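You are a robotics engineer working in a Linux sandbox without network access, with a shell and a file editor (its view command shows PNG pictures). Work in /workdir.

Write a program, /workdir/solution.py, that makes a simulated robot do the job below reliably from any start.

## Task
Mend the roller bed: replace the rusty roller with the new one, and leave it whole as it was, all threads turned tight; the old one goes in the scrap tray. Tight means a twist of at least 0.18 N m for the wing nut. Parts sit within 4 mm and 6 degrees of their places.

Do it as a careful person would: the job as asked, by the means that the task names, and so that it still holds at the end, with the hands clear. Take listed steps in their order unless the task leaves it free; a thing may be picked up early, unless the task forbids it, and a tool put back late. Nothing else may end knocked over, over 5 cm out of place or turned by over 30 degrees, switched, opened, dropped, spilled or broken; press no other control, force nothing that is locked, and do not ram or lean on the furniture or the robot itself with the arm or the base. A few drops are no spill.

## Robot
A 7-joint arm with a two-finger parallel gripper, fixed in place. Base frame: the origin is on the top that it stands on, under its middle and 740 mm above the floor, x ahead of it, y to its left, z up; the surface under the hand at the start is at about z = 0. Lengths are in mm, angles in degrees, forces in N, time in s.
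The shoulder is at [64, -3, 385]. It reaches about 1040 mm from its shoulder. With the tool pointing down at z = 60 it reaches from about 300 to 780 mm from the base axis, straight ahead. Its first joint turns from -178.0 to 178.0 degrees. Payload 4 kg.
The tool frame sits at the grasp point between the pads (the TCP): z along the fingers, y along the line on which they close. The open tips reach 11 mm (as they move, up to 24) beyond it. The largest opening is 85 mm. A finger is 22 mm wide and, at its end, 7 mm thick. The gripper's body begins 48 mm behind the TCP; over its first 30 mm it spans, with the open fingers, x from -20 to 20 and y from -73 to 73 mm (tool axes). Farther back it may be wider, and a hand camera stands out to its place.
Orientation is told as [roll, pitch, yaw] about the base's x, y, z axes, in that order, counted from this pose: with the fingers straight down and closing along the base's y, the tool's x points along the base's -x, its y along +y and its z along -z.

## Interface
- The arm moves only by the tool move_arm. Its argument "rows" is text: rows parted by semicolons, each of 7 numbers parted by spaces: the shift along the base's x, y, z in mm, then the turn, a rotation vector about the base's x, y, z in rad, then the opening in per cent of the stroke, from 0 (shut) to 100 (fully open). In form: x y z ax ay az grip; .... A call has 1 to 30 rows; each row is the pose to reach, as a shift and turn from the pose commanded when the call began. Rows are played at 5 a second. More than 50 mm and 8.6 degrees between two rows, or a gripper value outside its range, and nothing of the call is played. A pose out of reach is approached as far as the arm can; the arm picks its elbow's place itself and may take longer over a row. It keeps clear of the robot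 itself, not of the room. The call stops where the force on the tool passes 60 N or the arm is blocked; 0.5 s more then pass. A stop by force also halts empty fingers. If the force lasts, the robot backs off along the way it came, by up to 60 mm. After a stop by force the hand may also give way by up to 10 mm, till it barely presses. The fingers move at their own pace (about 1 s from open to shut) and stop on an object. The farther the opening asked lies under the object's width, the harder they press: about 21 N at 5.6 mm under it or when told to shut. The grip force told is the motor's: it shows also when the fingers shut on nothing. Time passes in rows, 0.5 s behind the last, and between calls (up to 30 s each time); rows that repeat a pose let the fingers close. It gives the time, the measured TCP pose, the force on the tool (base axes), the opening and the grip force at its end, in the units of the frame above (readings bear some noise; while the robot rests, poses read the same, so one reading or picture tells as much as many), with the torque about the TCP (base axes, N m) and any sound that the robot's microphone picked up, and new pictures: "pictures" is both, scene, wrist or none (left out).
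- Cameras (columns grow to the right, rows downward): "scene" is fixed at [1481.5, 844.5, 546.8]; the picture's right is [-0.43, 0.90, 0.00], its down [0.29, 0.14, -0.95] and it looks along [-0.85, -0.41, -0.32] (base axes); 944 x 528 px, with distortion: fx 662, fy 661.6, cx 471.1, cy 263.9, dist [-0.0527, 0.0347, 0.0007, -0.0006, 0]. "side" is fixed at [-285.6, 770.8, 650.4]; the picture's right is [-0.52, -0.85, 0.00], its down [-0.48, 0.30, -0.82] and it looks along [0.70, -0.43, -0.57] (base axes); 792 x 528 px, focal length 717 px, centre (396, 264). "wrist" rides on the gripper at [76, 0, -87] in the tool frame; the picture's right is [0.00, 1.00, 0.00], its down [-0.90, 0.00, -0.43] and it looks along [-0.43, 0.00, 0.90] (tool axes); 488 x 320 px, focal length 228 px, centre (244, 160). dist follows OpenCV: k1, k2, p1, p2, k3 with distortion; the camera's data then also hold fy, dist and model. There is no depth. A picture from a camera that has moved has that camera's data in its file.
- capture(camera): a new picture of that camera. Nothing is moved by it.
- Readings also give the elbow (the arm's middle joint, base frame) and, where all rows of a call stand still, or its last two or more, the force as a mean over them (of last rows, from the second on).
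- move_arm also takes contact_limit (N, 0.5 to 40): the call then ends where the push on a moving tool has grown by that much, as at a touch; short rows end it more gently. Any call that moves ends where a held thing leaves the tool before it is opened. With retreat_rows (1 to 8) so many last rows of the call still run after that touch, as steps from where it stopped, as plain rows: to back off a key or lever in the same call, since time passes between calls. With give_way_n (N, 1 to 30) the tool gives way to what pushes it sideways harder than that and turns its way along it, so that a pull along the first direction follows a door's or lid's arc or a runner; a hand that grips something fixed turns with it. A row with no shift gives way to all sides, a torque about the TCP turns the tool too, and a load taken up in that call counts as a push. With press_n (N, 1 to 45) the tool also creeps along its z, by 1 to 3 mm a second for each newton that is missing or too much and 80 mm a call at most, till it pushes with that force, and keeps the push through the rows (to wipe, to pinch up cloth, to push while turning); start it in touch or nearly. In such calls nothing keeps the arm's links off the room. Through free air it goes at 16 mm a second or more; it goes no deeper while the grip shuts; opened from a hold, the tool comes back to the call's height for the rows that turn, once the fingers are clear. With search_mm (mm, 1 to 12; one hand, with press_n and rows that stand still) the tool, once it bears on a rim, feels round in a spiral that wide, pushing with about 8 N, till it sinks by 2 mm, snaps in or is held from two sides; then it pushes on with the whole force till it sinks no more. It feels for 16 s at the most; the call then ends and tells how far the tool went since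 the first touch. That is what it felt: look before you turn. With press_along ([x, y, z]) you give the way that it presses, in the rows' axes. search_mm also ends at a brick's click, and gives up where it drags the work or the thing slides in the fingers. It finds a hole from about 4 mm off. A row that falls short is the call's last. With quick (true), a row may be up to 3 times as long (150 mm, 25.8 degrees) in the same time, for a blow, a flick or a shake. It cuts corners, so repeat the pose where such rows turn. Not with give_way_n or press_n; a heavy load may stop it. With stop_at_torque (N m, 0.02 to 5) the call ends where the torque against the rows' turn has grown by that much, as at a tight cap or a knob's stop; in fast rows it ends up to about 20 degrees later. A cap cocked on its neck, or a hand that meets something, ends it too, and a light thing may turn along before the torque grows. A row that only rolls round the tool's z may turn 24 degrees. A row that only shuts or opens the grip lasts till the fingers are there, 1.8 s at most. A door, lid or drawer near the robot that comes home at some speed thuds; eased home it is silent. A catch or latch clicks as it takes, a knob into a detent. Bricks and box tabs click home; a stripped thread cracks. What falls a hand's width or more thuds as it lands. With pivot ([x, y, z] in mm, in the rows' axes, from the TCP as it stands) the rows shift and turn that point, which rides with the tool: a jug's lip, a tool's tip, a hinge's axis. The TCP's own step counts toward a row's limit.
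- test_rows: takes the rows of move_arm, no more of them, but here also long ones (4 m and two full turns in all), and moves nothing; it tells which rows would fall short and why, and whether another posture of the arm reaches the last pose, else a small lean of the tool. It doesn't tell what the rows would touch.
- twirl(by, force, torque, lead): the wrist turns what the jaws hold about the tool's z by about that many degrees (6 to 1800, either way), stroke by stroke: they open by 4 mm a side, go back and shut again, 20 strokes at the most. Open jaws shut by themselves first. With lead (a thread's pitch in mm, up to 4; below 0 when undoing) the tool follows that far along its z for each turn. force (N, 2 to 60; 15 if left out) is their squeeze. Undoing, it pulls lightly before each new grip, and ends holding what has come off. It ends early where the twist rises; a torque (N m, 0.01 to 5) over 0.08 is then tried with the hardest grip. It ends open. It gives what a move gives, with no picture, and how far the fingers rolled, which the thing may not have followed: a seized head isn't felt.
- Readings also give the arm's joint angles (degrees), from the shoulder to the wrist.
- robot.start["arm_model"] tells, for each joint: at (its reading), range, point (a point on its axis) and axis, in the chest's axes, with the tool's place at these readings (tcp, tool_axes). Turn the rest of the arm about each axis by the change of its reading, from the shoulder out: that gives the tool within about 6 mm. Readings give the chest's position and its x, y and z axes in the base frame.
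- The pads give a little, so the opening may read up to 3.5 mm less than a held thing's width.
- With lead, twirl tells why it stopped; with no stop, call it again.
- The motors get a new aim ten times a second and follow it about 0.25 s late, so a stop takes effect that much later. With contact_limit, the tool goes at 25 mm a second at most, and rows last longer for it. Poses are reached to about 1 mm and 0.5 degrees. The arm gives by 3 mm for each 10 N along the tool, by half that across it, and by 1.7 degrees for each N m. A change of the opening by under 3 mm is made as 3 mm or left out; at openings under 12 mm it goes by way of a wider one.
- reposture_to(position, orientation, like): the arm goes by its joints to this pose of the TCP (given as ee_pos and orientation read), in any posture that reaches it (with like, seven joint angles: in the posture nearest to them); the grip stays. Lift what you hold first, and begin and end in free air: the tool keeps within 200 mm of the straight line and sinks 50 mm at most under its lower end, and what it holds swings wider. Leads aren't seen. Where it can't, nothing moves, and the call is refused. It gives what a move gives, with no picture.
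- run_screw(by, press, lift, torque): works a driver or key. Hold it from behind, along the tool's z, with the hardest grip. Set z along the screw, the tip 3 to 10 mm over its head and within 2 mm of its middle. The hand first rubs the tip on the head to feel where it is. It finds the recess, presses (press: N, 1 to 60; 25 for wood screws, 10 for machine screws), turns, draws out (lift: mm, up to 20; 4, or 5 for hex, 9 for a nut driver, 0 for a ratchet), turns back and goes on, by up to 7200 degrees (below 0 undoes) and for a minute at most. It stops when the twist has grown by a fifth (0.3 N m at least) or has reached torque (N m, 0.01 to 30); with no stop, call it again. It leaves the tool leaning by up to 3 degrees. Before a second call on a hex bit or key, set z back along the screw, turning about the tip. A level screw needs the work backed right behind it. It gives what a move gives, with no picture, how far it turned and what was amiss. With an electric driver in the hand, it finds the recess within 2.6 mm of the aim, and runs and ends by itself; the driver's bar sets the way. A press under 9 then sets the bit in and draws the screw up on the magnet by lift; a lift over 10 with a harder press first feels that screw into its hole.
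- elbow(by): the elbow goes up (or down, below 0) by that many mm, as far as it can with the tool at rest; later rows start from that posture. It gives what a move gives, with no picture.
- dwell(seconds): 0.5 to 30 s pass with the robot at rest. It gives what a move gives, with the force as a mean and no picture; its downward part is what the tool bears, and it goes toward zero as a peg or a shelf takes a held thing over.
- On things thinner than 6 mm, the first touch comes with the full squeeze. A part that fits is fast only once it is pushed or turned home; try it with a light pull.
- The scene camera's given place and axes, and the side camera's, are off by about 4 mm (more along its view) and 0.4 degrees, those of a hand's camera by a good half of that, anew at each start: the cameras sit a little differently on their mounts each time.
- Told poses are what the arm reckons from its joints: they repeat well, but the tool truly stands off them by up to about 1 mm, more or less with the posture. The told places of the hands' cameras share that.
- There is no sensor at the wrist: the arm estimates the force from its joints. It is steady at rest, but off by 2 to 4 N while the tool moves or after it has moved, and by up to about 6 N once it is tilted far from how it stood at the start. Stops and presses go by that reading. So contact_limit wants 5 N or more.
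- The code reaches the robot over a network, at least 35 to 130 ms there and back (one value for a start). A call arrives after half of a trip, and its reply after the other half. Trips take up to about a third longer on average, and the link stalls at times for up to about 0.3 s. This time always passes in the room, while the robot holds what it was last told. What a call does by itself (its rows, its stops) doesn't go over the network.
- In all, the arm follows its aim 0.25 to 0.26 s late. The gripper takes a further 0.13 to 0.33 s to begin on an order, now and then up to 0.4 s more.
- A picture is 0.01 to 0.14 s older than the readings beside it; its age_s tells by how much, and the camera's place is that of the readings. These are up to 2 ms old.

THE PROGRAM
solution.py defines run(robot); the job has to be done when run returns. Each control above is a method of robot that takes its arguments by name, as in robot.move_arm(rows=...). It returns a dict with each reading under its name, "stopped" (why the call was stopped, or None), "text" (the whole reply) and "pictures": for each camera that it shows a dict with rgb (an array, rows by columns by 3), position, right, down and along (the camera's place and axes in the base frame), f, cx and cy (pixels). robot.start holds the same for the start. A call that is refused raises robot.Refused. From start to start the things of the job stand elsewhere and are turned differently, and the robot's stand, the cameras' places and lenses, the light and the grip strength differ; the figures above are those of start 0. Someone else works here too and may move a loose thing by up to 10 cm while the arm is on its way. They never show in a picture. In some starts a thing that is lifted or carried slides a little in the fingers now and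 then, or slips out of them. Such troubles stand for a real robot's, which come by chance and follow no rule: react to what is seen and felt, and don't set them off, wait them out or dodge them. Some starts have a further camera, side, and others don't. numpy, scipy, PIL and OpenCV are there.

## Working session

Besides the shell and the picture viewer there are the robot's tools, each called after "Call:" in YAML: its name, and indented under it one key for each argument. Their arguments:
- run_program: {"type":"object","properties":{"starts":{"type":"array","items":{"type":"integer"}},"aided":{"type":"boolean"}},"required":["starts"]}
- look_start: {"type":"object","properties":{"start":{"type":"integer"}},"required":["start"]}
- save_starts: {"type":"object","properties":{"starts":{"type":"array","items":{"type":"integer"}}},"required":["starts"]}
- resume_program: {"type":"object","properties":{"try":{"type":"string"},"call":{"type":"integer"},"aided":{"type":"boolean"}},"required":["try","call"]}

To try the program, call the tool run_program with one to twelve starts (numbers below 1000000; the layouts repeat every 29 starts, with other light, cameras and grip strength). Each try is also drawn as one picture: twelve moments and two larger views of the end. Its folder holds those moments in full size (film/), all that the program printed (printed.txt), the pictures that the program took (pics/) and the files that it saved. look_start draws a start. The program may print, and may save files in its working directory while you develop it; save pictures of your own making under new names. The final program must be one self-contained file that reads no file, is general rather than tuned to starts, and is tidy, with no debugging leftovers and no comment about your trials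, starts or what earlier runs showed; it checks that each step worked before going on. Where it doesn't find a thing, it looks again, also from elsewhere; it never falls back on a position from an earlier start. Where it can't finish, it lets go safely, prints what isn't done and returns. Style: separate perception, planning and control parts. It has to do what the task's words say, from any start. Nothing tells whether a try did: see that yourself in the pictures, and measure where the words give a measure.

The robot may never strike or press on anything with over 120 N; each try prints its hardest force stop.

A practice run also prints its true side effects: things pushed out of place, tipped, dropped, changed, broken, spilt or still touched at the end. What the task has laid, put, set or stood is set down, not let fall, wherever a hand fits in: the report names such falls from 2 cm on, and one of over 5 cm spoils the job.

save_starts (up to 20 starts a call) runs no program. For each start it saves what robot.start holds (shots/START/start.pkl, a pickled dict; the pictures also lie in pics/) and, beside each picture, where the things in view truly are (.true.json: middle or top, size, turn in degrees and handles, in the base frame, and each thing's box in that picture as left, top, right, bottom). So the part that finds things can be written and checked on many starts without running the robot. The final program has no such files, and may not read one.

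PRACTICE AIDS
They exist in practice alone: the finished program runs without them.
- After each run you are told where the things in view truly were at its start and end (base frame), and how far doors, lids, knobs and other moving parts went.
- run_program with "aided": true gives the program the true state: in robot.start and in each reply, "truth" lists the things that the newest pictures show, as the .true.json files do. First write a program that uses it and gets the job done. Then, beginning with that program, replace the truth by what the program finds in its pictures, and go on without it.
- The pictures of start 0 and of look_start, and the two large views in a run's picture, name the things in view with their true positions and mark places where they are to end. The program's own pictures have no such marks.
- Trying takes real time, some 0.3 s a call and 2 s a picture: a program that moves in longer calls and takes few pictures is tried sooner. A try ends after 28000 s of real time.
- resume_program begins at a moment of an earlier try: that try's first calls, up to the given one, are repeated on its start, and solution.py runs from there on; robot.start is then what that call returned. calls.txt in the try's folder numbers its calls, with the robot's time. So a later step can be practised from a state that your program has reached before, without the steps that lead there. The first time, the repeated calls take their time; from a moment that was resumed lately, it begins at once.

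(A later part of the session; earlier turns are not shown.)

View /workdir/v/a0.png

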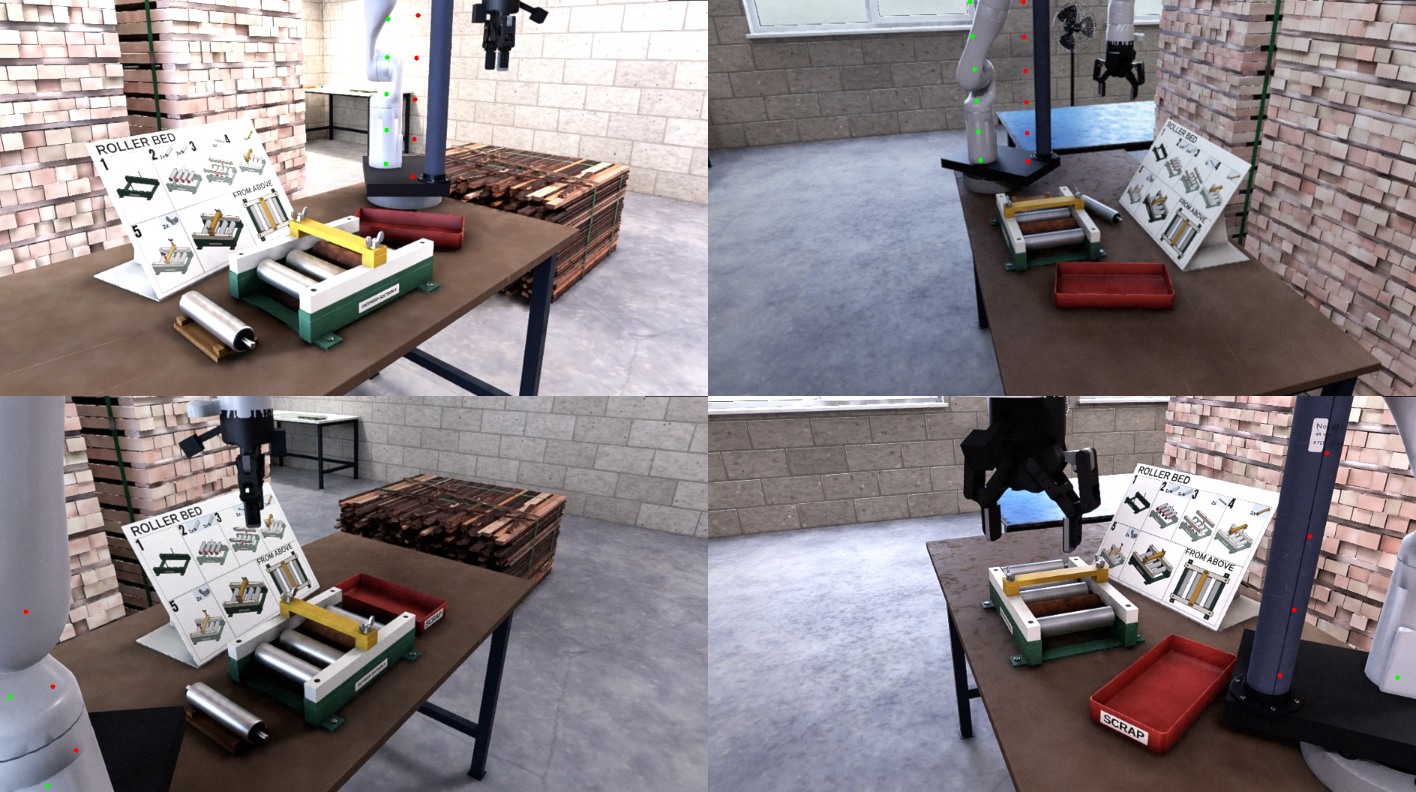

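```bash
cd /workdir; pgrep -af t48.py | head; wc -l src/*.py; sed -n 1,120p src/05_shapes.py
```

```text
16815 sh -c python3 t48.py v/rb 0 1; python3 t48.py v/rb 1 1; python3 t48.py v/ra 0 0; python3 t48.py v/ra 1 0
   192 src/00_head.py
   306 src/05_shapes.py
   114 src/10_view.py
   104 src/11_fit.py
   223 src/12_find.py
   617 src/20_plan.py
   138 src/30_control.py
   331 src/40_hand.py
   162 src/45_nuts.py
   243 src/50_job.py
  2430 total


# ======================================================================================
# The shapes of the things. The bed's frame has x along the guides, its origin on the
# bench. A part's frame has x along it; its origin is under its middle, a roller's in it.
# ======================================================================================

RAIL_Y, RAIL_TOP, PIN_X, PIN_TOP = 95.0, 54.0, 132.5, 70.0
GUIDE_SIZE, BRIDGE_SIZE = (300.0, 24.0, 28.0), (216.0, 32.0, 30.0)
PIN_HOLE_RADIUS, STUD_HOLE_RADIUS = 4.5, 5.15
GUIDE_TOP = RAIL_TOP + GUIDE_SIZE[2]
BRIDGE_TOP = GUIDE_TOP + BRIDGE_SIZE[2]
STUD_TOP, THREAD_TOP, PITCH = 127.0, 119.7, 1.25
SLOTS_X, SLOT_Z = (-96.0, -32.0, 32.0, 96.0), 47.0
ROLLER_RADIUS, ROLLER_BODY, ROLLER_LENGTH, AXLE_WIDTH = 19.0, 156.0, 200.0, 10.0
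NUT_SIZE, HUB_TOP, WING_HALF, WING_TIP_Z = (40.0, 17.0, 21.7), 10.8, 1.9, 14.7
FOOT_RADIUS, HUB_RADIUS, BORE_RADIUS = 8.3, 6.8, 3.5
REST_SIZE = (130.0, 70.0, 8.0)
TRAY_SIZE, TRAY_FLOOR = (260.0, 130.0, 40.0), 4.0
LEAFLET_WIDTH, LEAFLET_DEPTH, LEAFLET_SHEET, LEAFLET_LEAN = 420.0, 193.0, 300.0, 27.7

# Seen from the side: the corners (x, z) of the half at x > 0, from the foot up.
GUIDE_PROFILE = [(0, 0), (150, 0), (150, 28), (0, 28)]
BRIDGE_PROFILE = [(0, 18), (82, 18), (82, 0), (108, 0), (108, 30), (0, 30)]
NUT_PROFILE = [(0, 0), (8.3, 0), (8, 2), (17.5, 6), (20, 12), (20, 17.5), (17.5, 21.7), (13.8, 21.7),
               (6.5, 11), (0, 11)]

FRAME_BOXES = ([Box.standing(GUIDE_SIZE[0], GUIDE_SIZE[1], RAIL_TOP, y=y) for y in (-RAIL_Y, RAIL_Y)]
               + [Box.standing(34, 274, 12, x=x) for x in (-127, 127)]
               + [Box.standing(8, 8, STUD_TOP, y=y) for y in (-RAIL_Y, RAIL_Y)]
               + [Box.standing(8, 8, PIN_TOP, x, y) for x in (-PIN_X, PIN_X) for y in (-RAIL_Y, RAIL_Y)])
ROLLER_BOXES = [Box.standing(ROLLER_BODY + 4, 2 * ROLLER_RADIUS, ROLLER_RADIUS, foot=-ROLLER_RADIUS),
                Box.standing(ROLLER_LENGTH, AXLE_WIDTH, AXLE_WIDTH / 2, foot=-AXLE_WIDTH / 2)]
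REST_BOXES = [Box.standing(*REST_SIZE)] + [Box.standing(17, 62, 20, x=x) for x in (-56.5, 56.5)]
TRAY_BOXES = ([Box.standing(TRAY_SIZE[0], 5, TRAY_SIZE[2], y=side * (TRAY_SIZE[1] - 5) / 2) for side in (-1, 1)]
              + [Box.standing(5, TRAY_SIZE[1], TRAY_SIZE[2], x=end * (TRAY_SIZE[0] - 5) / 2) for end in (-1, 1)]
              + [Box.standing(*TRAY_SIZE[:2], TRAY_FLOOR)])
LEAFLET_SLOPE = Pose(R=turn("x", -LEAFLET_LEAN))
LEAFLET_BOXES = [Box((-LEAFLET_WIDTH / 2, 0, 0), (LEAFLET_WIDTH / 2, 6, LEAFLET_SHEET), LEAFLET_SLOPE),
                 Box.standing(LEAFLET_WIDTH, LEAFLET_DEPTH - 100, 190, y=LEAFLET_DEPTH / 2 + 50)]
STAND_BOXES = [Box.standing(240, 436, 97, foot=55), Box.standing(230, 230, 55),
               Box.standing(70, 70, 900, y=150), Box.standing(110, 110, 420, x=60)]


def tip_reach(opening):
    """How far the finger tips stand beyond the TCP."""
    return float(np.interp(opening, (0, 24, 38, 50, 68, 85), (24, 24, 22.5, 20.5, 16.5, 11)))


def finger_boxes(opening):
    """The fingers and their links, in the tool's frame."""
    half, tip = opening / 2, tip_reach(opening)
    boxes = [Box((-20, -58 - half / 3, -95), (20, 58 + half / 3, tip - 75))]
    for side in (-1, 1):
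        boxes += [Box((-11, side * half, tip - 14), (11, side * (half + 7.5), tip)),
                  Box((-11, side * half, tip - 38), (11, side * (half + 13), tip - 14)),
                  Box((-18, side * (half + 1), tip - 46), (18, side * (half + 22), tip - 38)),
                  Box((-18, side * (half + 1), tip - 75), (18, side * (half + 32), tip - 46))]
    return boxes


def hand_boxes(opening):
    """The fingers, the gripper's body with what is mounted on it, and the wrist."""
    return finger_boxes(opening) + [Box((-20, -30, -76), (20, 30, -48)),
                                    Box((-62, -40, -150), (40, 40, -76)), Box((35, -16, -125), (100, 16, -80)),
                                    Box((0, -48, -170), (88, 48, -135)), Box((-55, -55, -365), (55, 55, -140))]


class Edges:
    """Points on the border of a patch that is bright in a tone, with the border's run and outward way."""

    def __init__(self, tone, points, runs, outs):
        self.tone, self.points = tone, np.asarray(points, float)
        self.runs = np.broadcast_to(runs, self.points.shape).astype(float)
        self.outs = np.broadcast_to(outs, self.points.shape).astype(float)

    def only(self, keep):
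        return Edges(self.tone, self.points[keep], self.runs[keep], self.outs[keep])

    def moved(self, pose):
        return Edges(self.tone, pose(self.points), self.runs @ pose.R.T, self.outs @ pose.R.T)

    def facing_away(self, eye):
        """The part whose side face is hidden from the eye, so that the border is a clean one."""
        return self.only(np.sum(unit(eye - self.points) * self.outs, 1) < 0.03)


def rectangle(tone, length, width, z, corner=3.0):
    """The sides and the ends of a level rectangle."""
    sides = grid(np.linspace(-1, 1, int(length / 4)) * (length / 2 - corner), [-width / 2, width / 2], [z])
    ends = grid([-length / 2, length / 2], np.linspace(-1, 1, int(width / 2.5)) * (width / 2 - corner), [z])
    return [Edges(tone, sides, (1, 0, 0), np.sign(sides) * (0, 1, 0)),
            Edges(tone, ends, (0, 1, 0), np.sign(ends) * (1, 0, 0))]


def circle(tone, centre, radius, hollow=False, count=16):
    angles = np.arange(count) * 2 * np.pi / count
    rays = np.column_stack([np.cos(angles), np.sin(angles), 0 * angles])
    return Edges(tone, centre + radius * rays, np.cross((0, 0, 1), rays), -rays if hollow else rays)


def bar_outline(tone, size, holes, eye):
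    return ([edges.facing_away(eye) for edges in rectangle(tone, *size)]
            + [circle(tone, (x, 0, size[2]), radius, hollow=True) for x, radius in holes])


def guide_outline(eye):
    holes = [(-PIN_X, PIN_HOLE_RADIUS), (0, STUD_HOLE_RADIUS), (PIN_X, PIN_HOLE_RADIUS)]
    return bar_outline("white", GUIDE_SIZE, holes, eye)


def bridge_outline(eye):
    return bar_outline("yellow", BRIDGE_SIZE, [(-RAIL_Y, STUD_HOLE_RADIUS), (RAIL_Y, STUD_HOLE_RADIUS)], eye)


def bed_outline(eye):
    """The edges of the whole bed that its nuts and bridge leave free."""
    seat = Pose.flat(0, 0, 90, GUIDE_TOP)
    outline = [edges.moved(seat) for edges in bar_outline("yellow", BRIDGE_SIZE, (), seat.local(eye))]
    for y in (-RAIL_Y, RAIL_Y):
```

```bash
cd /workdir; cat src/20_plan.py
```

```text
# ======================================================================================
# Planning: reach, room and paths
# ======================================================================================

TOOL_DOWN = np.diag([-1.0, 1.0, -1.0])
SHOULDER, UPPER_ARM, FOREARM, WRIST_TO_TCP = np.array([60.0, 0.0, 385.0]), 420.0, 314.0, 309.5
EASY_REACH, MOST_REACH, MOST_WRIST_ANGLE, MOST_WRIST_BEND, MOST_LEAN = 700.0, 722.0, 135.0, 115.0, 64.0
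FAR_OUT = 730.0         # beyond this the arm brakes badly on its way down
HOVER, HIGH_UP = 45.0, 370.0
SAG = 10.0              # how far a long part may slide down in the fingers while it is carried
MOST_OFF_MIDDLE = 55.0  # a part that is held farther from its middle swings down in the fingers


def bearing(point):
    return float(np.degrees(np.arctan2(point[1] - SHOULDER[1], point[0] - SHOULDER[0])))


def hand_down(point, heading):
    """The tool pointing down, with its camera side toward `heading`."""
    return Pose(point, turn("z", heading + 180) @ TOOL_DOWN)


def wrist_angle(tool):
    """About how far the last joint stands from the middle of its range."""
    return wrap(tool.yaw - bearing(tool.p))


def wrist_place(tool):
    """Where the wrist is as seen from the shoulder, and how near the robot's body lets it come there."""
    wrist = tool.backed(WRIST_TO_TCP).p
    return wrist - SHOULDER, float(np.interp(bearing(wrist), (45, 115, 150, 180), (262, 330, 330, 300)))


def wrist_joints(tool):
    """How the wrist stands while the elbow is up: its roll, its bend and the turn of the hand."""
    wrist = wrist_place(tool)[0]
    reach = np.linalg.norm(wrist)
    fold = np.arccos(np.clip((reach ** 2 + FOREARM ** 2 - UPPER_ARM ** 2) / (2 * reach * FOREARM), -1, 1))
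    slope = np.degrees(np.arctan2(np.hypot(*wrist[:2]), -wrist[2]) - fold)
    R = (turn("z", bearing(wrist + SHOULDER)) @ turn("y", -slope) @ hand_down(wrist, 0).R).T @ tool.R
    return np.degrees([np.arctan2(R[1, 2], -R[0, 2]), np.arccos(np.clip(R[2, 2], -1, 1)), np.arctan2(R[2, 1], R[2, 0])])


def straightened(tool):
    """The hand brought upright by the shortest turn."""
    axis = np.cross(tool.R[:, 2], (0, 0, -1))
    return tool.swung(tool.p, Rotation.from_rotvec(axis / np.sinc(1 - tool.tilt / 180)).as_matrix())


def strain(tool):
    """How hard a pose is for the arm: 0 if easy, infinite if it is out of reach."""
    wrist, least = wrist_place(tool)
    reach, out, angle = np.linalg.norm(wrist), np.hypot(*wrist[:2]), abs(wrist_angle(tool))
    if out < least or reach > MOST_REACH or angle > MOST_WRIST_ANGLE:
        return np.inf
    return 0.5 * max(0.0, reach - EASY_REACH) + 0.3 * max(0.0, least + 30 - out) + 0.5 * max(0.0, angle - 100)


def leans(tool):
    """Whether the hand leans so far that the arm, left to itself, would drop its elbow."""
    return tool.tilt < 160


def may_flip_wrist(tool):
    """Low near the base the wrist passes through its straight position; with the elbow aside it comes out flipped."""
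    return np.hypot(*wrist_place(tool)[0][:2]) < 440 and tool.p[2] < 200


def within_reach(tool):
    """A pose, brought toward upright and shifted in or out as far as the arm needs."""
    while leans(tool) and wrist_joints(tool)[1] > MOST_WRIST_BEND:
        tool = tool.toward(straightened(tool), 0.02)
    wrist, least = wrist_place(tool)
    out = np.hypot(*wrist[:2])
    wanted = np.clip(out, least - 5, np.sqrt(max((MOST_REACH + 5) ** 2 - wrist[2] ** 2, least ** 2)))
    return tool.shifted(wrist * (1, 1, 0) * (wanted / out - 1))


SIGHT_LINE = Solids([Box((-3, -3, 15), (3, 3, 115), Pose((0, 0, 12), turn("y", 142)))])     # from pads to camera
FOREARM_ROOM = Solids([Box.standing(170, 170, 100)])                                        # over the wrist


class World:
    """What is known of the work place."""

    def __init__(self):
        self.bed = self.bench = None
        self.fixed, self.things, self.blocked = list(STAND_BOXES), [], []

    def boxes(self, *without):
        return self.fixed + [box for thing in self.things if thing not in without for box in thing.boxes]

    def knockable(self, thing):
        """The loose parts that a falling thing could knock aside and that cannot be mistaken for it."""
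        return [other for other in self.things if other.kind.width and not other.seated and not thing.kind.small
                and other.kind.name != thing.kind.name and not (other.kind.round and thing.kind.round)]

    def leeway(self, points):
        """How far points lie within the strip along the bed that the wrist keeps to, off what is behind the bench."""
        return 340 - np.abs(self.bed.local(points)[..., 1])

    def obstacles(self, *without):
        """All that the hand has to keep clear of, the bench top included."""
        return Solids(self.boxes(*without) + [Box.standing(4000, 4000, 0, foot=-100)])

    def room_map(self, boxes):
        """For each cell of the bench, how far it lies from the boxes and from the bed as a whole."""
        return self.bench.room_map(boxes + moved([Box.standing(GUIDE_SIZE[0], 2 * RAIL_Y, RAIL_TOP)], self.bed))

    def hazard_map(self, thing):
        """For each cell, the cost of carrying a thing a mm over it: least over bare bench far from its edge."""
        over_others, bounce = (8.0, 70.0) if thing.kind.small else (2.0, 130.0)
        return 1 + over_others * (self.room_map(self.boxes(thing)) < 20) + 8 * ramp(self.bench.edge, bounce, 20)


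def line(start, end, step=30.0):
    """Poses along a straight move."""
    count = int(max(1, np.ceil(start.distance(end) / step), np.ceil(start.angle(end) / 7)))
    return [start.toward(end, k / count) for k in range(1, count + 1)]


def arc(start, end, step=30.0, bulge=0.0):
    """Poses along a move around the shoulder that turns the wrist the way its range allows."""
    swing = wrap(bearing(end.p) - bearing(start.p))
    spin = swing + wrist_angle(end) - wrist_angle(start)

    def swung(pose, around, about):
        return Pose(SHOULDER + turn("z", around) @ (pose.p - SHOULDER), turn("z", about) @ pose.R)

    rest = swung(end, -swing, -spin)
    radius = max(np.linalg.norm((pose.p - SHOULDER)[:2]) for pose in (start, end))
    length = np.hypot(start.distance(rest), np.radians(swing) * radius) + 2.5 * abs(bulge)
    count = int(max(1, np.ceil(length / step), np.ceil((abs(spin) + start.angle(rest)) / 7)))
    aside = bulge * np.cross((0, 0, 1), end.p - start.p) / max(start.distance(end), 100)
    return [within_reach(swung(start.toward(rest, t), swing * t, spin * t).shifted(aside * np.sin(np.pi * t)))
            for t in np.arange(1, count + 1) / count]


def sweep(start, end, step, bulge):
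    """An arc; with the hand upright if leaning would bend the wrist to its end, or near straight, where it flips."""
    poses = arc(start, end, step, bulge)
    if leans(start) or leans(end):
        bends = [wrist_joints(pose)[1] for pose in [start] + poses]
        if min(bends) < min(30, bends[0], bends[-1]) - 3 or max(bends) > max(110, bends[0], bends[-1]) + 3:
            first, last = straightened(start), straightened(end)
            poses = line(start, first) + arc(first, last, step, bulge) + line(last, end)
    return [within_reach(pose) for pose in poses]


def cheapest(options, *tests):
    """Of (cost, option) pairs, the one whose cost is least when the tests have added theirs, or else (inf, None).

    The tests are dear, so each is put only to the option that is the cheapest so far.
    """
    queue = [(cost, index, 0) for index, (cost, _) in enumerate(options)]
    heapq.heapify(queue)
    while queue and queue[0][0] < np.inf:
        cost, index, passed = queue[0]
        if passed == len(tests):
            return cost, options[index][1]
        heapq.heapreplace(queue, (cost + tests[passed](options[index][1]), index, passed + 1))
    return np.inf, None


def tightness(gap, least, easy):
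    """The cost of a gap: 0 from `easy` on, infinite below `least`."""
    return np.inf if gap < least else 4.0 * max(0.0, easy - gap)


def plan_route(world, held, start, end, riding):
    """The legs of a low and free way between two poses: up, across and down; short ones if the hand leans far."""
    riding, obstacles, low = Solids(riding), world.obstacles(held), max(start.p[2], end.p[2])
    wanted = np.clip(min(riding.gap(start, obstacles), riding.gap(end, obstacles)) - 0.5, 4, 10)

    def across(height, bulge, step):
        return sweep(start.at_height(height), end.at_height(height), step, bulge)

    def extra(way):
        poses = [within_reach(start.at_height(way[0]))] + across(*way, 12)
        return 10 * tightness(min(riding.gap(pose, obstacles) for pose in poses), 0, wanted)

    detours = {bulge: 0.5 * abs(bulge) for bulge in range(-100, 101, 25)}
    if held:    # a long part that fell on the bed's outer rail could glance off it and over the bench's edge
        hazard = world.hazard_map(held) + (0 if held.kind.small else 10 * ramp(world.bench.edge, 200, 100))
        for bulge in detours:
            points = np.array([pose.p for pose in [start.at_height(low)] + across(low, bulge, 12)])
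            detours[bulge] += 0.3 * world.bench.at(hazard, points[1:]) @ np.linalg.norm(np.diff(points, axis=0), axis=1)
    _, way = cheapest([(rise + cost, (low + rise, bulge)) for rise in range(0, max(int(440 - low), 1), 10)
                       for bulge, cost in detours.items()], extra)
    if way is None:
        raise Blocked("there is no free way for the hand")
    top_start, top_end = start.at_height(way[0]), end.at_height(way[0])
    down = line(top_end, end, 30 if np.linalg.norm((end.p - SHOULDER)[:2]) < FAR_OUT else 6)
    legs = [(start, top_start, line(start, top_start)), (top_start, top_end, across(*way, 30)), (top_end, end, down)]
    legs = [[within_reach(pose) for pose in poses] for begin, finish, poses in legs if not begin.near(finish, 0.2, 0.1)]
    if min(start.tilt, end.tilt) < 135:
        legs = [leg[i:i + 4] for leg in legs for i in range(0, len(leg), 4)]
    return legs


def free_height(world, thing, pose):
    """How far over a pose a thing is free of all else, such as a stud that runs through it."""
    body, obstacles = Solids(thing.kind.boxes), world.obstacles(thing)
    heights = np.arange(35.0, 140.0, 2.0)
    return next((height for height in heights if body.gap(pose.raised(height), obstacles) > 5), HOVER)


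def open_above(body, pose, obstacles):
    """Whether a body can come straight down to a pose."""
    return all(body.gap(pose.raised(height), obstacles) > 3 for height in (20, 45, 70, 95, 130))


def under_stand(kind, pose):
    """Whether a thing would catch under the plate of the robot's stand on its way up."""
    return Solids(kind.boxes).gap(pose.at_height(70), Solids(STAND_BOXES)) < 0


def plan_look(point, distance, heading, riding, obstacles):
    """A pose from which the hand camera sees a point, with the hand as near in line with `heading` as may be."""
    options, riding = [], Solids(riding)
    outward = turn("z", bearing(point))
    for spin, lean, more in itertools.product(range(-180, 180, 30), (0, -12, 12, -24, -36), (0, 40, 80, 130, 200)):
        axes = outward @ turn("y", lean) @ outward.T @ hand_down(point, heading + spin).R
        tool = Pose(point, axes).backed(distance + more)
        cost = 0.2 * abs(wrap(spin, 180)) + 0.02 * abs(wrist_angle(tool)) + 2 * abs(lean) + 0.5 * more
        options.append((cost + strain(tool), tool))
    return cheapest(options, lambda tool: tightness(riding.gap(tool, obstacles), 12, 12))[1]


# ======================================================================================
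# Planning: grips and places
# ======================================================================================

@dataclass
class Grip:
    """A way to take a thing: its pose, turned as its symmetry allows, and its pose in the tool's frame."""
    pose: Pose
    hold: Pose
    opening: float

    @property
    def tool(self):
        return self.pose @ self.hold.inverse()


def usual_hold(kind, flip=0, along=0.0, higher=0.0, pitch=0.0):
    """A thing's pose in the tool's frame; `flip` is 180 for the hand the other way round."""
    x, y, z = np.add(kind.grip, (along, 0, higher))
    return hand_down((-x if flip and kind.symmetric else x, y, z), flip).turned("y", pitch).inverse()


def leaning_holds(kind):
    """(cost, hold) for a toppled nut, with its wing tips in the lower corners of the pads.

    The hand leans one way to take it, and ends leaning the other way when the nut is to stand.
    It can lean less far to its camera's side.
    """
    holds = []
    for cost, flip, way, last_lean in ((0, 180, 1, 42), (40, 0, -1, 55)):
        tool = hand_down((0, 0, 0), flip).turned("y", way * (kind.standing.tilt - release_tilt(kind) - last_lean))
        corner = np.array([-11.0 * way, 0, tip_reach(kind.width)])
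        shift = -tool(corner + (3.5 * way, 0, -3.3))[0], 0, -tool(corner)[2]
        holds.append((cost, tool.shifted(shift).inverse()))
    return holds


def release_tilt(kind):
    """The tilt at which a toppled part is let go to stand up. One that is upside down first gets to its side."""
    return max(30.0, kind.standing.tilt - (90 if kind.small else MOST_LEAN - 1))


def usual_opening(kind):
    return kind.width + (14 if kind.round else 18)


def rolled(kind, pose):
    """(cost, pose) for the poses of a thing that differ only by a roller's turn about its axis."""
    return [(1.5 * abs(roll), pose.turned("x", roll)) for roll in (range(-39, 40, 3) if kind.round else [0])]


def alike(kind, pose):
    """(cost, pose) for the poses in which a thing looks the same. Bars keep their way round if they can."""
    flips = [(0, pose)] + [(250 if kind in (GUIDE, BRIDGE) else 10, pose.turned("z", 180))] * kind.symmetric
    return [(cost + more, other) for cost, flipped in flips for more, other in rolled(kind, flipped)]


def unrolled(pose):
    """A frame turned upright about its x."""
    return pose.turned("x", -np.degrees(np.arctan2(pose.R[2, 1], pose.R[2, 2])))


def level(kind, pose):
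    """A thing's pose, without a roller's turn about its axis."""
    return unrolled(pose) if kind.round else pose


def hand_cost(tool, opening, obstacles):
    """The cost of bringing the open hand to a pose along its axis. Its boxes are generous, so they may just touch."""
    hand = Solids(hand_boxes(opening))
    room = min(hand.gap(tool.backed(back), obstacles) + 0.1 * back for back in (0, 15, 30, HOVER))
    return tightness(room, -2.5, 5.0) + 100 * max(0.0, 1.0 - room)


def pinching_cost(tool, width, opening, obstacles):
    """Infinite if the fingers would catch something else as they shut on a thing. A stud may run through its middle."""
    tip = tip_reach(width)
    swept = [Box((-11, side * 6, tip - 38), (11, side * opening / 2, tip)) for side in (-1, 1)]
    return tightness(Solids(swept).gap(tool, obstacles), -2.5, -2.5)


def leaning_cost(world, tool, obstacles):
    """The cost of leaning the hand far: for the room that the forearm needs and the ranges of the wrist's joints."""
< truncated lines 315-367 >
...)), pose)
               for cost, pose in alike(thing.kind, goal)]
    return cheapest(options, lambda pose: hand_cost(pose @ tool, thing.kind.width + 10, obstacles))


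def free_places(world, thing, kind, near, boxes, step, yaws):
    """(cost, level pose) for the places on the bench that have room for a thing and a short, safe way to them."""
    bench, room, hazard = world.bench, world.room_map(boxes), world.hazard_map(thing)
    centres = disc(world.bed.p, bench.REACH - 40, step)
    centres = centres[(bench.at(room, centres) > 15) & (bench.at(bench.edge, centres) > 20)]
    ways = near.p + (centres - near.p)[:, None] * np.linspace(0, 1, 24)[:, None]
    far = np.linalg.norm((centres - near.p)[:, :2], axis=1) * bench.at(hazard, ways).mean(1)
    far += STUD_TOP * bench.at(hazard, centres) + 2 * np.maximum(0, 80 - world.leeway(centres))
    poses = with_yaws(centres, near.yaw + yaws)
    half = np.max([box.points().max(0) for box in kind.boxes], 0)
    spine = placed(poses, grid(np.linspace(-1, 1, 13) * (half[0] - half[1] / 2), [0], [0]))
    spare_room, spare_edge = (bench.at(distances, spine).min(1) - half[1] for distances in (room, bench.edge))
    bare = bench.at(bench.bare, spine).mean(1)
    costs = (np.add.outer(far, 0.6 * np.abs(yaws)).ravel()
             + 10 * np.maximum(0, 32 - spare_room) + 4 * np.maximum(0, 50 - spare_edge) + 400 * (1 - bare))
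    fit = (spare_room > 7) & (spare_edge > 12) & (bare > 0.6)
    return [(cost, (*row, kind.lying_z)) for cost, row in zip(costs[fit], poses[fit])]


def places_on_bed(world, kind, near):
    """(cost, level pose) for a side guide that lies across the outer rollers, or the bridge across the guides."""
    poses = [Pose.flat(end * x, 0, 90, GUIDE_TOP) for x in range(55, 106, 10) for end in (-1, 1) if kind is BRIDGE]
    for first, last, shift in grid(range(-60, 61, 15), range(-60, 61, 15), range(-32, 33, 16)) if kind is GUIDE else ():
        yaw = np.degrees(np.arctan2(last - first, SLOTS_X[-1] - SLOTS_X[0]))
        poses.append(Pose.flat(0, (first + last) / 2, yaw, SLOT_Z + ROLLER_RADIUS) @ Pose((shift, 0, 0)))
    poses = [(300 + 2 * abs(wrap(pose.yaw, 90)), world.bed @ pose.turned("z", flip))
             for pose in poses for flip in (0, 180)]
    return [(cost + pose.distance(near), (*pose.p[:2], pose.yaw, pose.p[2])) for cost, pose in poses]


def retaking_cost(world, kind, pose, obstacles, holds=None):
    """The cost of taking a thing from a pose in one of some holds; by default with the hand upright."""
    holds = holds or [(0, usual_hold(kind, flip)) for flip in (0, 180)]
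    tools = [(cost, pose @ hold.inverse()) for cost, hold in holds]
    return cheapest([(cost + strain(tool) + strain(tool.raised(90)), tool) for cost, tool in tools],
                    lambda tool: taking_cost(world, kind, tool, usual_opening(kind) - 4, obstacles))[0]


def awkward_frame(thing):
    """However a thing is rolled: an upright frame in its middle, and its corners in that frame."""
    corners = thing.pose(thing.kind.boxes[0].points())
    frame = Pose(corners.mean(0), unrolled(thing.pose).R)
    return frame, frame.local(corners)


def plan_any_grip(world, thing):
    """A Grip from above, or None, for a thing that offers none of the usual ones. It may turn as the fingers shut."""
    kind, obstacles, (frame, corners), grips = thing.kind, world.obstacles(thing), awkward_frame(thing), []
    top = corners[:, 2].max()
    heights = np.maximum(top + np.array((-9, -3, 3, 6) if kind.round else (-2, 4, 11)), NUT.grip[2] - frame.p[2])
    shifts = (0, -4, 4, -8, 8) if kind.small else np.linspace(-0.65, 0.65, 13) * kind.reach
    spots = [(along, height, kind.round and kind.width) for along in shifts for height in set(heights)]
    spots += [(end * (ROLLER_BODY / 2 + 21), heights[1], AXLE_WIDTH) for end in (-1, 1) if kind.round]
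    for yaw, (along, height, width), pitch, roll in itertools.product(
            range(0, 360, 15 if kind.small else 180), spots, (0, -12, 12, -24, 24), (0, -12, 12)):
        tool = hand_down(turn("z", yaw) @ (along, 0, height), yaw).turned("y", pitch).turned("x", roll)
        width, tool = width or np.ptp(tool.local(corners)[:, 1]), frame @ tool
        cost = 40 * abs(along) / kind.reach + 3 * (height - heights.min()) + abs(pitch) + 3 * abs(roll) + strain(tool)
        cost += 60 * (abs(along) > MOST_OFF_MIDDLE) + repeating_cost(thing, tool)
        grips += [(cost + more, (Grip(thing.pose, tool.inverse() @ thing.pose, width + spare), width))
                  for more, spare in ((0, 20), (12, 12), (33, 5))]
    _, best = cheapest(grips, lambda option: pinching_cost(option[0].tool, option[1], option[0].opening, obstacles),
                       lambda option: hand_cost(option[0].tool, option[0].opening, obstacles))
    return best and best[0]


def can_lift(thing, grip):
    return abs(thing.pose.local(grip.tool.p)[0]) < MOST_OFF_MIDDLE and not under_stand(thing.kind, thing.pose)


def plan_freeing(world, thing, grip):
    """The tool's pose, or None, for leaving a thing in the open. If it cannot be lifted, it is to be drawn there."""
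    kind, obstacles, (frame, corners) = thing.kind, world.obstacles(thing), awkward_frame(thing)
    tool = (frame.inverse() @ grip.tool).raised(-corners[:, 2].min() - kind.lying_z)
    width = min(grip.opening, np.ptp(tool.local(corners)[:, 1]))
    riding, start = Solids(hand_boxes(width) + moved(kind.boxes, grip.hold)), grip.tool.raised(3)
    under = [other for other in world.things if other.kind.small and riding.gap(start, Solids(other.boxes)) < 2]
    beside = world.obstacles(thing, *under)     # it may slide off a nut that it has fallen on
    least = min(riding.gap(start, beside), 2) - 0.5
    holds = [(abs(along), usual_hold(kind, flip, along)) for flip in (0, 180) for along in kind.shifts]

    def place_cost(place):
        pose = Pose.flat(*place)
        if strain(pose @ tool) == np.inf or under_stand(kind, pose):
            return np.inf
        return hand_cost(pose @ tool, grip.opening, obstacles) + 2 * retaking_cost(world, kind, pose, obstacles, holds)

    def way_cost(place):
        way = [] if can_lift(thing, grip) else line(start, (Pose.flat(*place) @ tool).raised(3), 8)
        return np.inf if any(riding.gap(at, beside) < least for at in way) else 0.0

    yaws = np.arange(-90, 91, 30 if kind.small else 10)
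    places = free_places(world, thing, kind, frame, world.boxes(thing) + world.blocked, 8, yaws)
    if not can_lift(thing, grip):       # or lengthwise, just so far that its middle comes free
        middles = [frame((shift, 0, 0)) for shift in range(-150, 151, 10)]
        places += [(900, (*middle[:2], frame.yaw, kind.lying_z))
                   for middle in middles if world.bench.at(world.bench.edge, middle[None])[0] > 60]
    _, place = cheapest(places, place_cost, way_cost)
    return place and Pose.flat(*place) @ tool


def plan_parking(world, thing, near, holds):
    """The cost and the place on the bench, or None, where a thing in one of the holds is best set down.

    It leaves room for the others and for the hand at each of them.
    """
    kind, others = thing.kind, [other for other in world.things if other is not thing]
    waiting = [box for other in others if other.parking for box in moved(other.kind.boxes, other.parking)]
    hands = Solids([box for other in others if other.kind.width for pose in (other.pose, other.parking) if pose
                    for box in moved(finger_boxes(usual_opening(other.kind)), pose @ usual_hold(other.kind).inverse())])
    boxes = world.boxes(*([] if thing.seated else [thing])) + waiting + world.blocked
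    obstacles, on_the_way = Solids(boxes), world.obstacles(*[other for other in world.things if other.seated], thing)
    body, hand = Solids(kind.boxes), Solids(hand_boxes(usual_opening(kind)))
    ridings = {hold: Solids(hand_boxes(kind.width) + moved(kind.boxes, hold)) for _, hold in holds}

    def tool_at(place, hold):
        return Pose.flat(*place) @ hold.inverse()

    @functools.lru_cache(maxsize=None)
    def must_climb(x, y, yaw, hold):
        way = arc(near.at_height(STUD_TOP + 10) @ hold.inverse(), tool_at((x, y, yaw, STUD_TOP + 10), hold), 40)
        return any(ridings[hold].gap(at, on_the_way) < 5 for at in way)

    @functools.lru_cache(maxsize=None)
    def body_cost(place):
        pose = Pose.flat(*place)
        if body.gap(pose, hands) < 5 or not open_above(body, pose, obstacles):
            return np.inf
        if kind.upright:
            return 2 * retaking_cost(world, kind, pose, obstacles, kind.small and leaning_holds(kind))
        return 0.0

    def reach_cost(option):
        tool = tool_at(*option)
        return 2 * strain(tool) if strain(tool.raised(130)) < np.inf else np.inf

    def way_cost(option):
        (x, y, yaw, _), hold = option
        return 500 * (thing.seated and must_climb(x // 24 * 24 + 12, y // 24 * 24 + 12, yaw // 15 * 15 + 7.5, hold))

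    def room_cost(option):
        tool = tool_at(*option)
        return 2 * tightness(min(hand.gap(at, obstacles) for at in (tool, tool.raised(HOVER))), 6, 20)

    if thing.seated:
        step, yaws = 8, np.arange(-120, 121, 30 if kind is NUT else 7.5)
    else:
        step, yaws = 16, np.arange(-180, 180, 15)
    options = [(cost + more, (place, hold))
               for cost, place in free_places(world, thing, kind, near, boxes, step, yaws) for more, hold in holds]
    cost, best = cheapest(options, reach_cost, way_cost, room_cost, lambda option: body_cost(option[0]))
    return cost, best and Pose.flat(*best[0])


def plan_waiting(world, bars, nuts):
    """Choose where the parts that come off the bed will wait; the long ones first, in the order that suits best."""
    @functools.lru_cache(maxsize=None)
    def choose(order):
        """The cost and the places if the things choose in this order."""
        if not order:
            return 0.0, {}
        thing, (total, places) = order[-1], choose(order[:-1])
        for other in bars + nuts:
            other.parking = places.get(other)
        holds = [(8 * abs(pitch), usual_hold(thing.kind, flip, pitch=pitch))
                 for flip in (0, 180) for pitch in (0, -20, 20)]
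        holds = [(cost + strain(thing.pose @ hold.inverse()), hold) for cost, hold in holds]
        cost, place = plan_parking(world, thing, thing.pose, [pair for pair in holds if pair[0] < np.inf])
        return total + cost, {**places, thing: place}

    _, order = cheapest([(choose(order)[0], order) for order in itertools.permutations(bars)],
                        lambda order: choose(order + tuple(nuts))[0] - choose(order)[0])
    if order is None:
        raise Trouble("there is no room on the bench for the parts")
    for thing, place in choose(order + tuple(nuts))[1].items():
        thing.parking = place


def tipping_hold(kind, hold):
    """Where a held, toppled part will stand, in the tool's frame, if it is let go well past its tipping point."""
    down = unit(-kind.standing.R[2] * (1, 1, 0))
    spin = Rotation.from_rotvec(np.radians(release_tilt(kind)) * np.cross((0, 0, 1), down)).as_matrix()
    _, half_width, height = kind.upright.boxes[0].high
    return hold @ kind.standing @ Pose().swung(half_width * down, spin).raised(max(0.0, -height * spin[2, 2])).inverse()


def tipping_drop(kind, hold):
    """How far over the bench a toppled part still is when the leaning hand gets down to it."""
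    hand = moved(hand_boxes(kind.width), tipping_hold(kind, hold).inverse())
    return max(0.0, -min(box.points()[:, 2].min() for box in hand))


def tipping_cost(kind, hold):
    """Infinite if a toppled part cannot be stood up in this hold."""
    if tipping_hold(kind, hold).tilt < 180 - MOST_LEAN:
        return np.inf
    return tightness(-tipping_drop(kind, hold), -8 if kind.small or kind.upturned else -2, 0)


def drawn_back(tool):
    """A leaning hand, moved level away from what it held."""
    return tool.shifted(-30 * tool.R[:, 2] * (1, 1, 0))


def plan_tipping(world, thing, hold):
    """Where a toppled part in this hold is to stand up, and the tool's pose for that; None if there is no room."""
    kind, upright, boxes = thing.kind, thing.kind.upright, world.boxes(thing) + world.blocked
    near, obstacles = thing.pose @ kind.standing, Solids(boxes)
    body, hand = Solids(upright.boxes), Solids(hand_boxes(kind.width + 7))
    height = max(1.5, tipping_drop(kind, hold)) if kind.small else 0.0
    tools = [Pose.flat(0, 0, flip, height) @ tipping_hold(kind, hold.turned("z", flip)).inverse()
             for flip in (0, 180)[:1 + kind.symmetric]]

    def extra(option):
        pose = Pose.flat(*option[0])
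        tool, over = pose @ option[1], 10.0 * (pose.p[2] > 0)
        cost = strain(tool) + strain(drawn_back(tool)) + strain(drawn_back(tool).raised(110))
        if cost == np.inf or body.gap(pose.raised(over), obstacles) < 7 or not open_above(body, pose, obstacles):
            return np.inf
        gaps = [hand.gap(at.raised(up), obstacles) for at in (tool, drawn_back(tool)) for up in (over, HOVER)]
        cost += tightness(min(gaps), 6, 20)
        if cost < np.inf:
            cost += leaning_cost(world, drawn_back(tool), obstacles)
        return cost + (retaking_cost(world, upright, pose, obstacles) if cost < np.inf else 0)

    places = places_on_bed(world, upright, near)
    if kind.small or not kind.upturned:     # the upturned bridge is held so low that a finger has to pass under it
        places += free_places(world, thing, upright, near, boxes, 12, np.arange(-180, 180, 10))
    _, best = cheapest([(cost, (row, tool)) for cost, row in places for tool in tools], extra)
    return best and (Pose.flat(*best[0]), Pose.flat(*best[0]) @ best[1])


def plan_scrapping(world, roller, hold, tray):
    """The cost and the pose in which a held roller is let go in the tray, as low as the leaning hand allows."""
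    hand, body, tool = Solids(hand_boxes(roller.kind.width + 8)), Solids(ROLLER_BOXES), hold.inverse()
    obstacles, around, walls = world.obstacles(roller), Solids(world.boxes(roller, tray)), Solids(tray.boxes[:4])
    options = []
    for along, across, yaw in itertools.product((0, -8, 8, -16, 16, -22, 22), range(-32, 33, 8), (0, -10, 10)):
        goal = tray.pose @ Pose.flat(along, across, yaw, TRAY_FLOOR + ROLLER_RADIUS)
        cost = abs(along) + 0.5 * abs(across) + 2 * abs(yaw) + tightness(body.gap(goal, walls), 2.5, 12)
        if cost < np.inf and open_above(body, goal, around):
            options += [(cost + more + strain(pose @ tool) + strain((pose @ tool).raised(HOVER)), pose)
                        for more, pose in alike(roller.kind, goal)]
    options = [(cost + 4 * lift, pose.raised(lift))
               for cost, pose in options if cost < np.inf for lift in range(0, 18, 2)]
    return cheapest(options, lambda pose: tightness(hand.gap(pose @ tool, obstacles), 1.5, 3))
```

```bash
cd /workdir; pkill -f t48.py; cat t66.py; ls runs/062_start222 | head; ls shots | head -40 | tr '\n' ' '; sed -n 315,367p src/20_plan.py
```

```text
from lib import *
import json
ims=[]
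for d in ('runs/062_start222','runs/062_start218','runs/060_start208','runs/055_start164'):
    j=json.load(open(d+'/pics/000_scene.json')); im=cv2.imread(d+'/pics/000_scene.png')
    j=j.get('camera',j) if isinstance(j.get('camera'),dict) else j
    try: v=View(dict(j,rgb=im[...,::-1]))
    except Exception as e: print(j,e); break
    for z in range(100,1000,100):
        for xy,c in (((0,150),(0,0,255)),((60,0),(0,255,0))):
            u=v.project(np.array([[*xy,z]],float))[0]; cv2.circle(im,tuple(int(x) for x in u),3,c,-1)
    ims.append(cv2.resize(im,(708,396)))
cv2.imwrite('v/a0.png',np.vstack([np.hstack(ims[:2]),np.hstack(ims[2:])]))
all.txt
calls.txt
film
film.png
log.txt
looks.pkl
pics
printed.txt
solution.py
0 1 10 11 12 13 14 15 16 17 18 19 2 20 21 22 23 24 25 26 27 28 29 3 30 31 32 33 34 35 36 37 38 39 4 5 6 60 61 62     wrist = tool.backed(WRIST_TO_TCP).p
    joints = np.unwrap([wrist_joints(at) for at in line(straightened(tool).raised(HOVER), tool)], period=360, axis=0)
    return (tightness(FOREARM_ROOM.gap(Pose(wrist), obstacles), 0, 30) + tightness(world.leeway(wrist), 0, 60)
            + tightness(joints[:, 1].min(), 12, 30) + tightness(MOST_WRIST_BEND - joints[:, 1].max(), 0, 10)
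            + tightness(185 - np.abs(joints).max(), 0, 35))


def taking_cost(world, kind, tool, opening, obstacles):
    """The cost of a tool pose for taking a thing, but for the arm's strain."""
    cost = pinching_cost(tool, kind.width, opening, obstacles) or hand_cost(tool, opening, obstacles)
    return cost + (leaning_cost(world, tool, obstacles) if cost < np.inf and tool.tilt < 150 and not kind.round else 0)


def usual_holds(kind, shifts):
    """(cost, hold) for the ways to hold a thing with the hand about upright."""
    along_cost, height_cost = (1, 2) if kind.round else (4, 20)
    return [(1.5 * abs(askew) + along_cost * abs(along) + height_cost * higher + 2.5 * abs(pitch),
             usual_hold(kind, flip, along, higher, pitch).turned("z", askew))
            for flip, askew, along, higher, pitch in itertools.product(
                (0, 180), (0, -15, 15, -30, 30) if kind is NUT else (0,), shifts,
                (0, 5) if kind.round else (0, 2.5), (0, -10, 10, -20, 20))]


def repeating_cost(thing, tool):
    """The cost of a tool pose near those in which the fingers have failed to take a thing."""
    return 250 * sum(tool.distance(other) < 24 for other in thing.tried)


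def plan_grip(world, thing, onward):
    """The best free grip of a thing, or None. `onward(hold)` is the cost of what is to follow."""
    kind, obstacles, options, later = thing.kind, world.obstacles(thing), [], {}
    holds = usual_holds(kind, (0,) if thing.seated else kind.shifts)
    holds += leaning_holds(kind) if kind.upright is NUT else []
    for cost, hold in holds:
        for more, pose in rolled(kind, thing.pose):
            tool = pose @ hold.inverse()
            more += strain(tool) + strain(tool.backed(HOVER)) + repeating_cost(thing, tool)
            options += [(cost + more + 2 * less, Grip(pose, hold, usual_opening(kind) - less)) for less in (0, 4, 8)]

    def extra(grip):
        cost = taking_cost(world, kind, grip.tool, grip.opening, obstacles)
        cost += 60 * (SIGHT_LINE.gap(grip.tool, obstacles) < 0)
        if cost < np.inf and grip.hold not in later:
            later[grip.hold] = min(400.0, onward(grip.hold))
        return cost + later.get(grip.hold, 0.0)

    return cheapest(options, extra)[1]


def plan_setting(world, thing, hold, goal):
    """The cost and the pose, alike to `goal`, in which a held thing is best set down."""
    obstacles, tool = world.obstacles(thing), hold.inverse()
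    options = [(cost + strain(pose @ tool) + strain((pose @ tool).raised(70)), pose)
```

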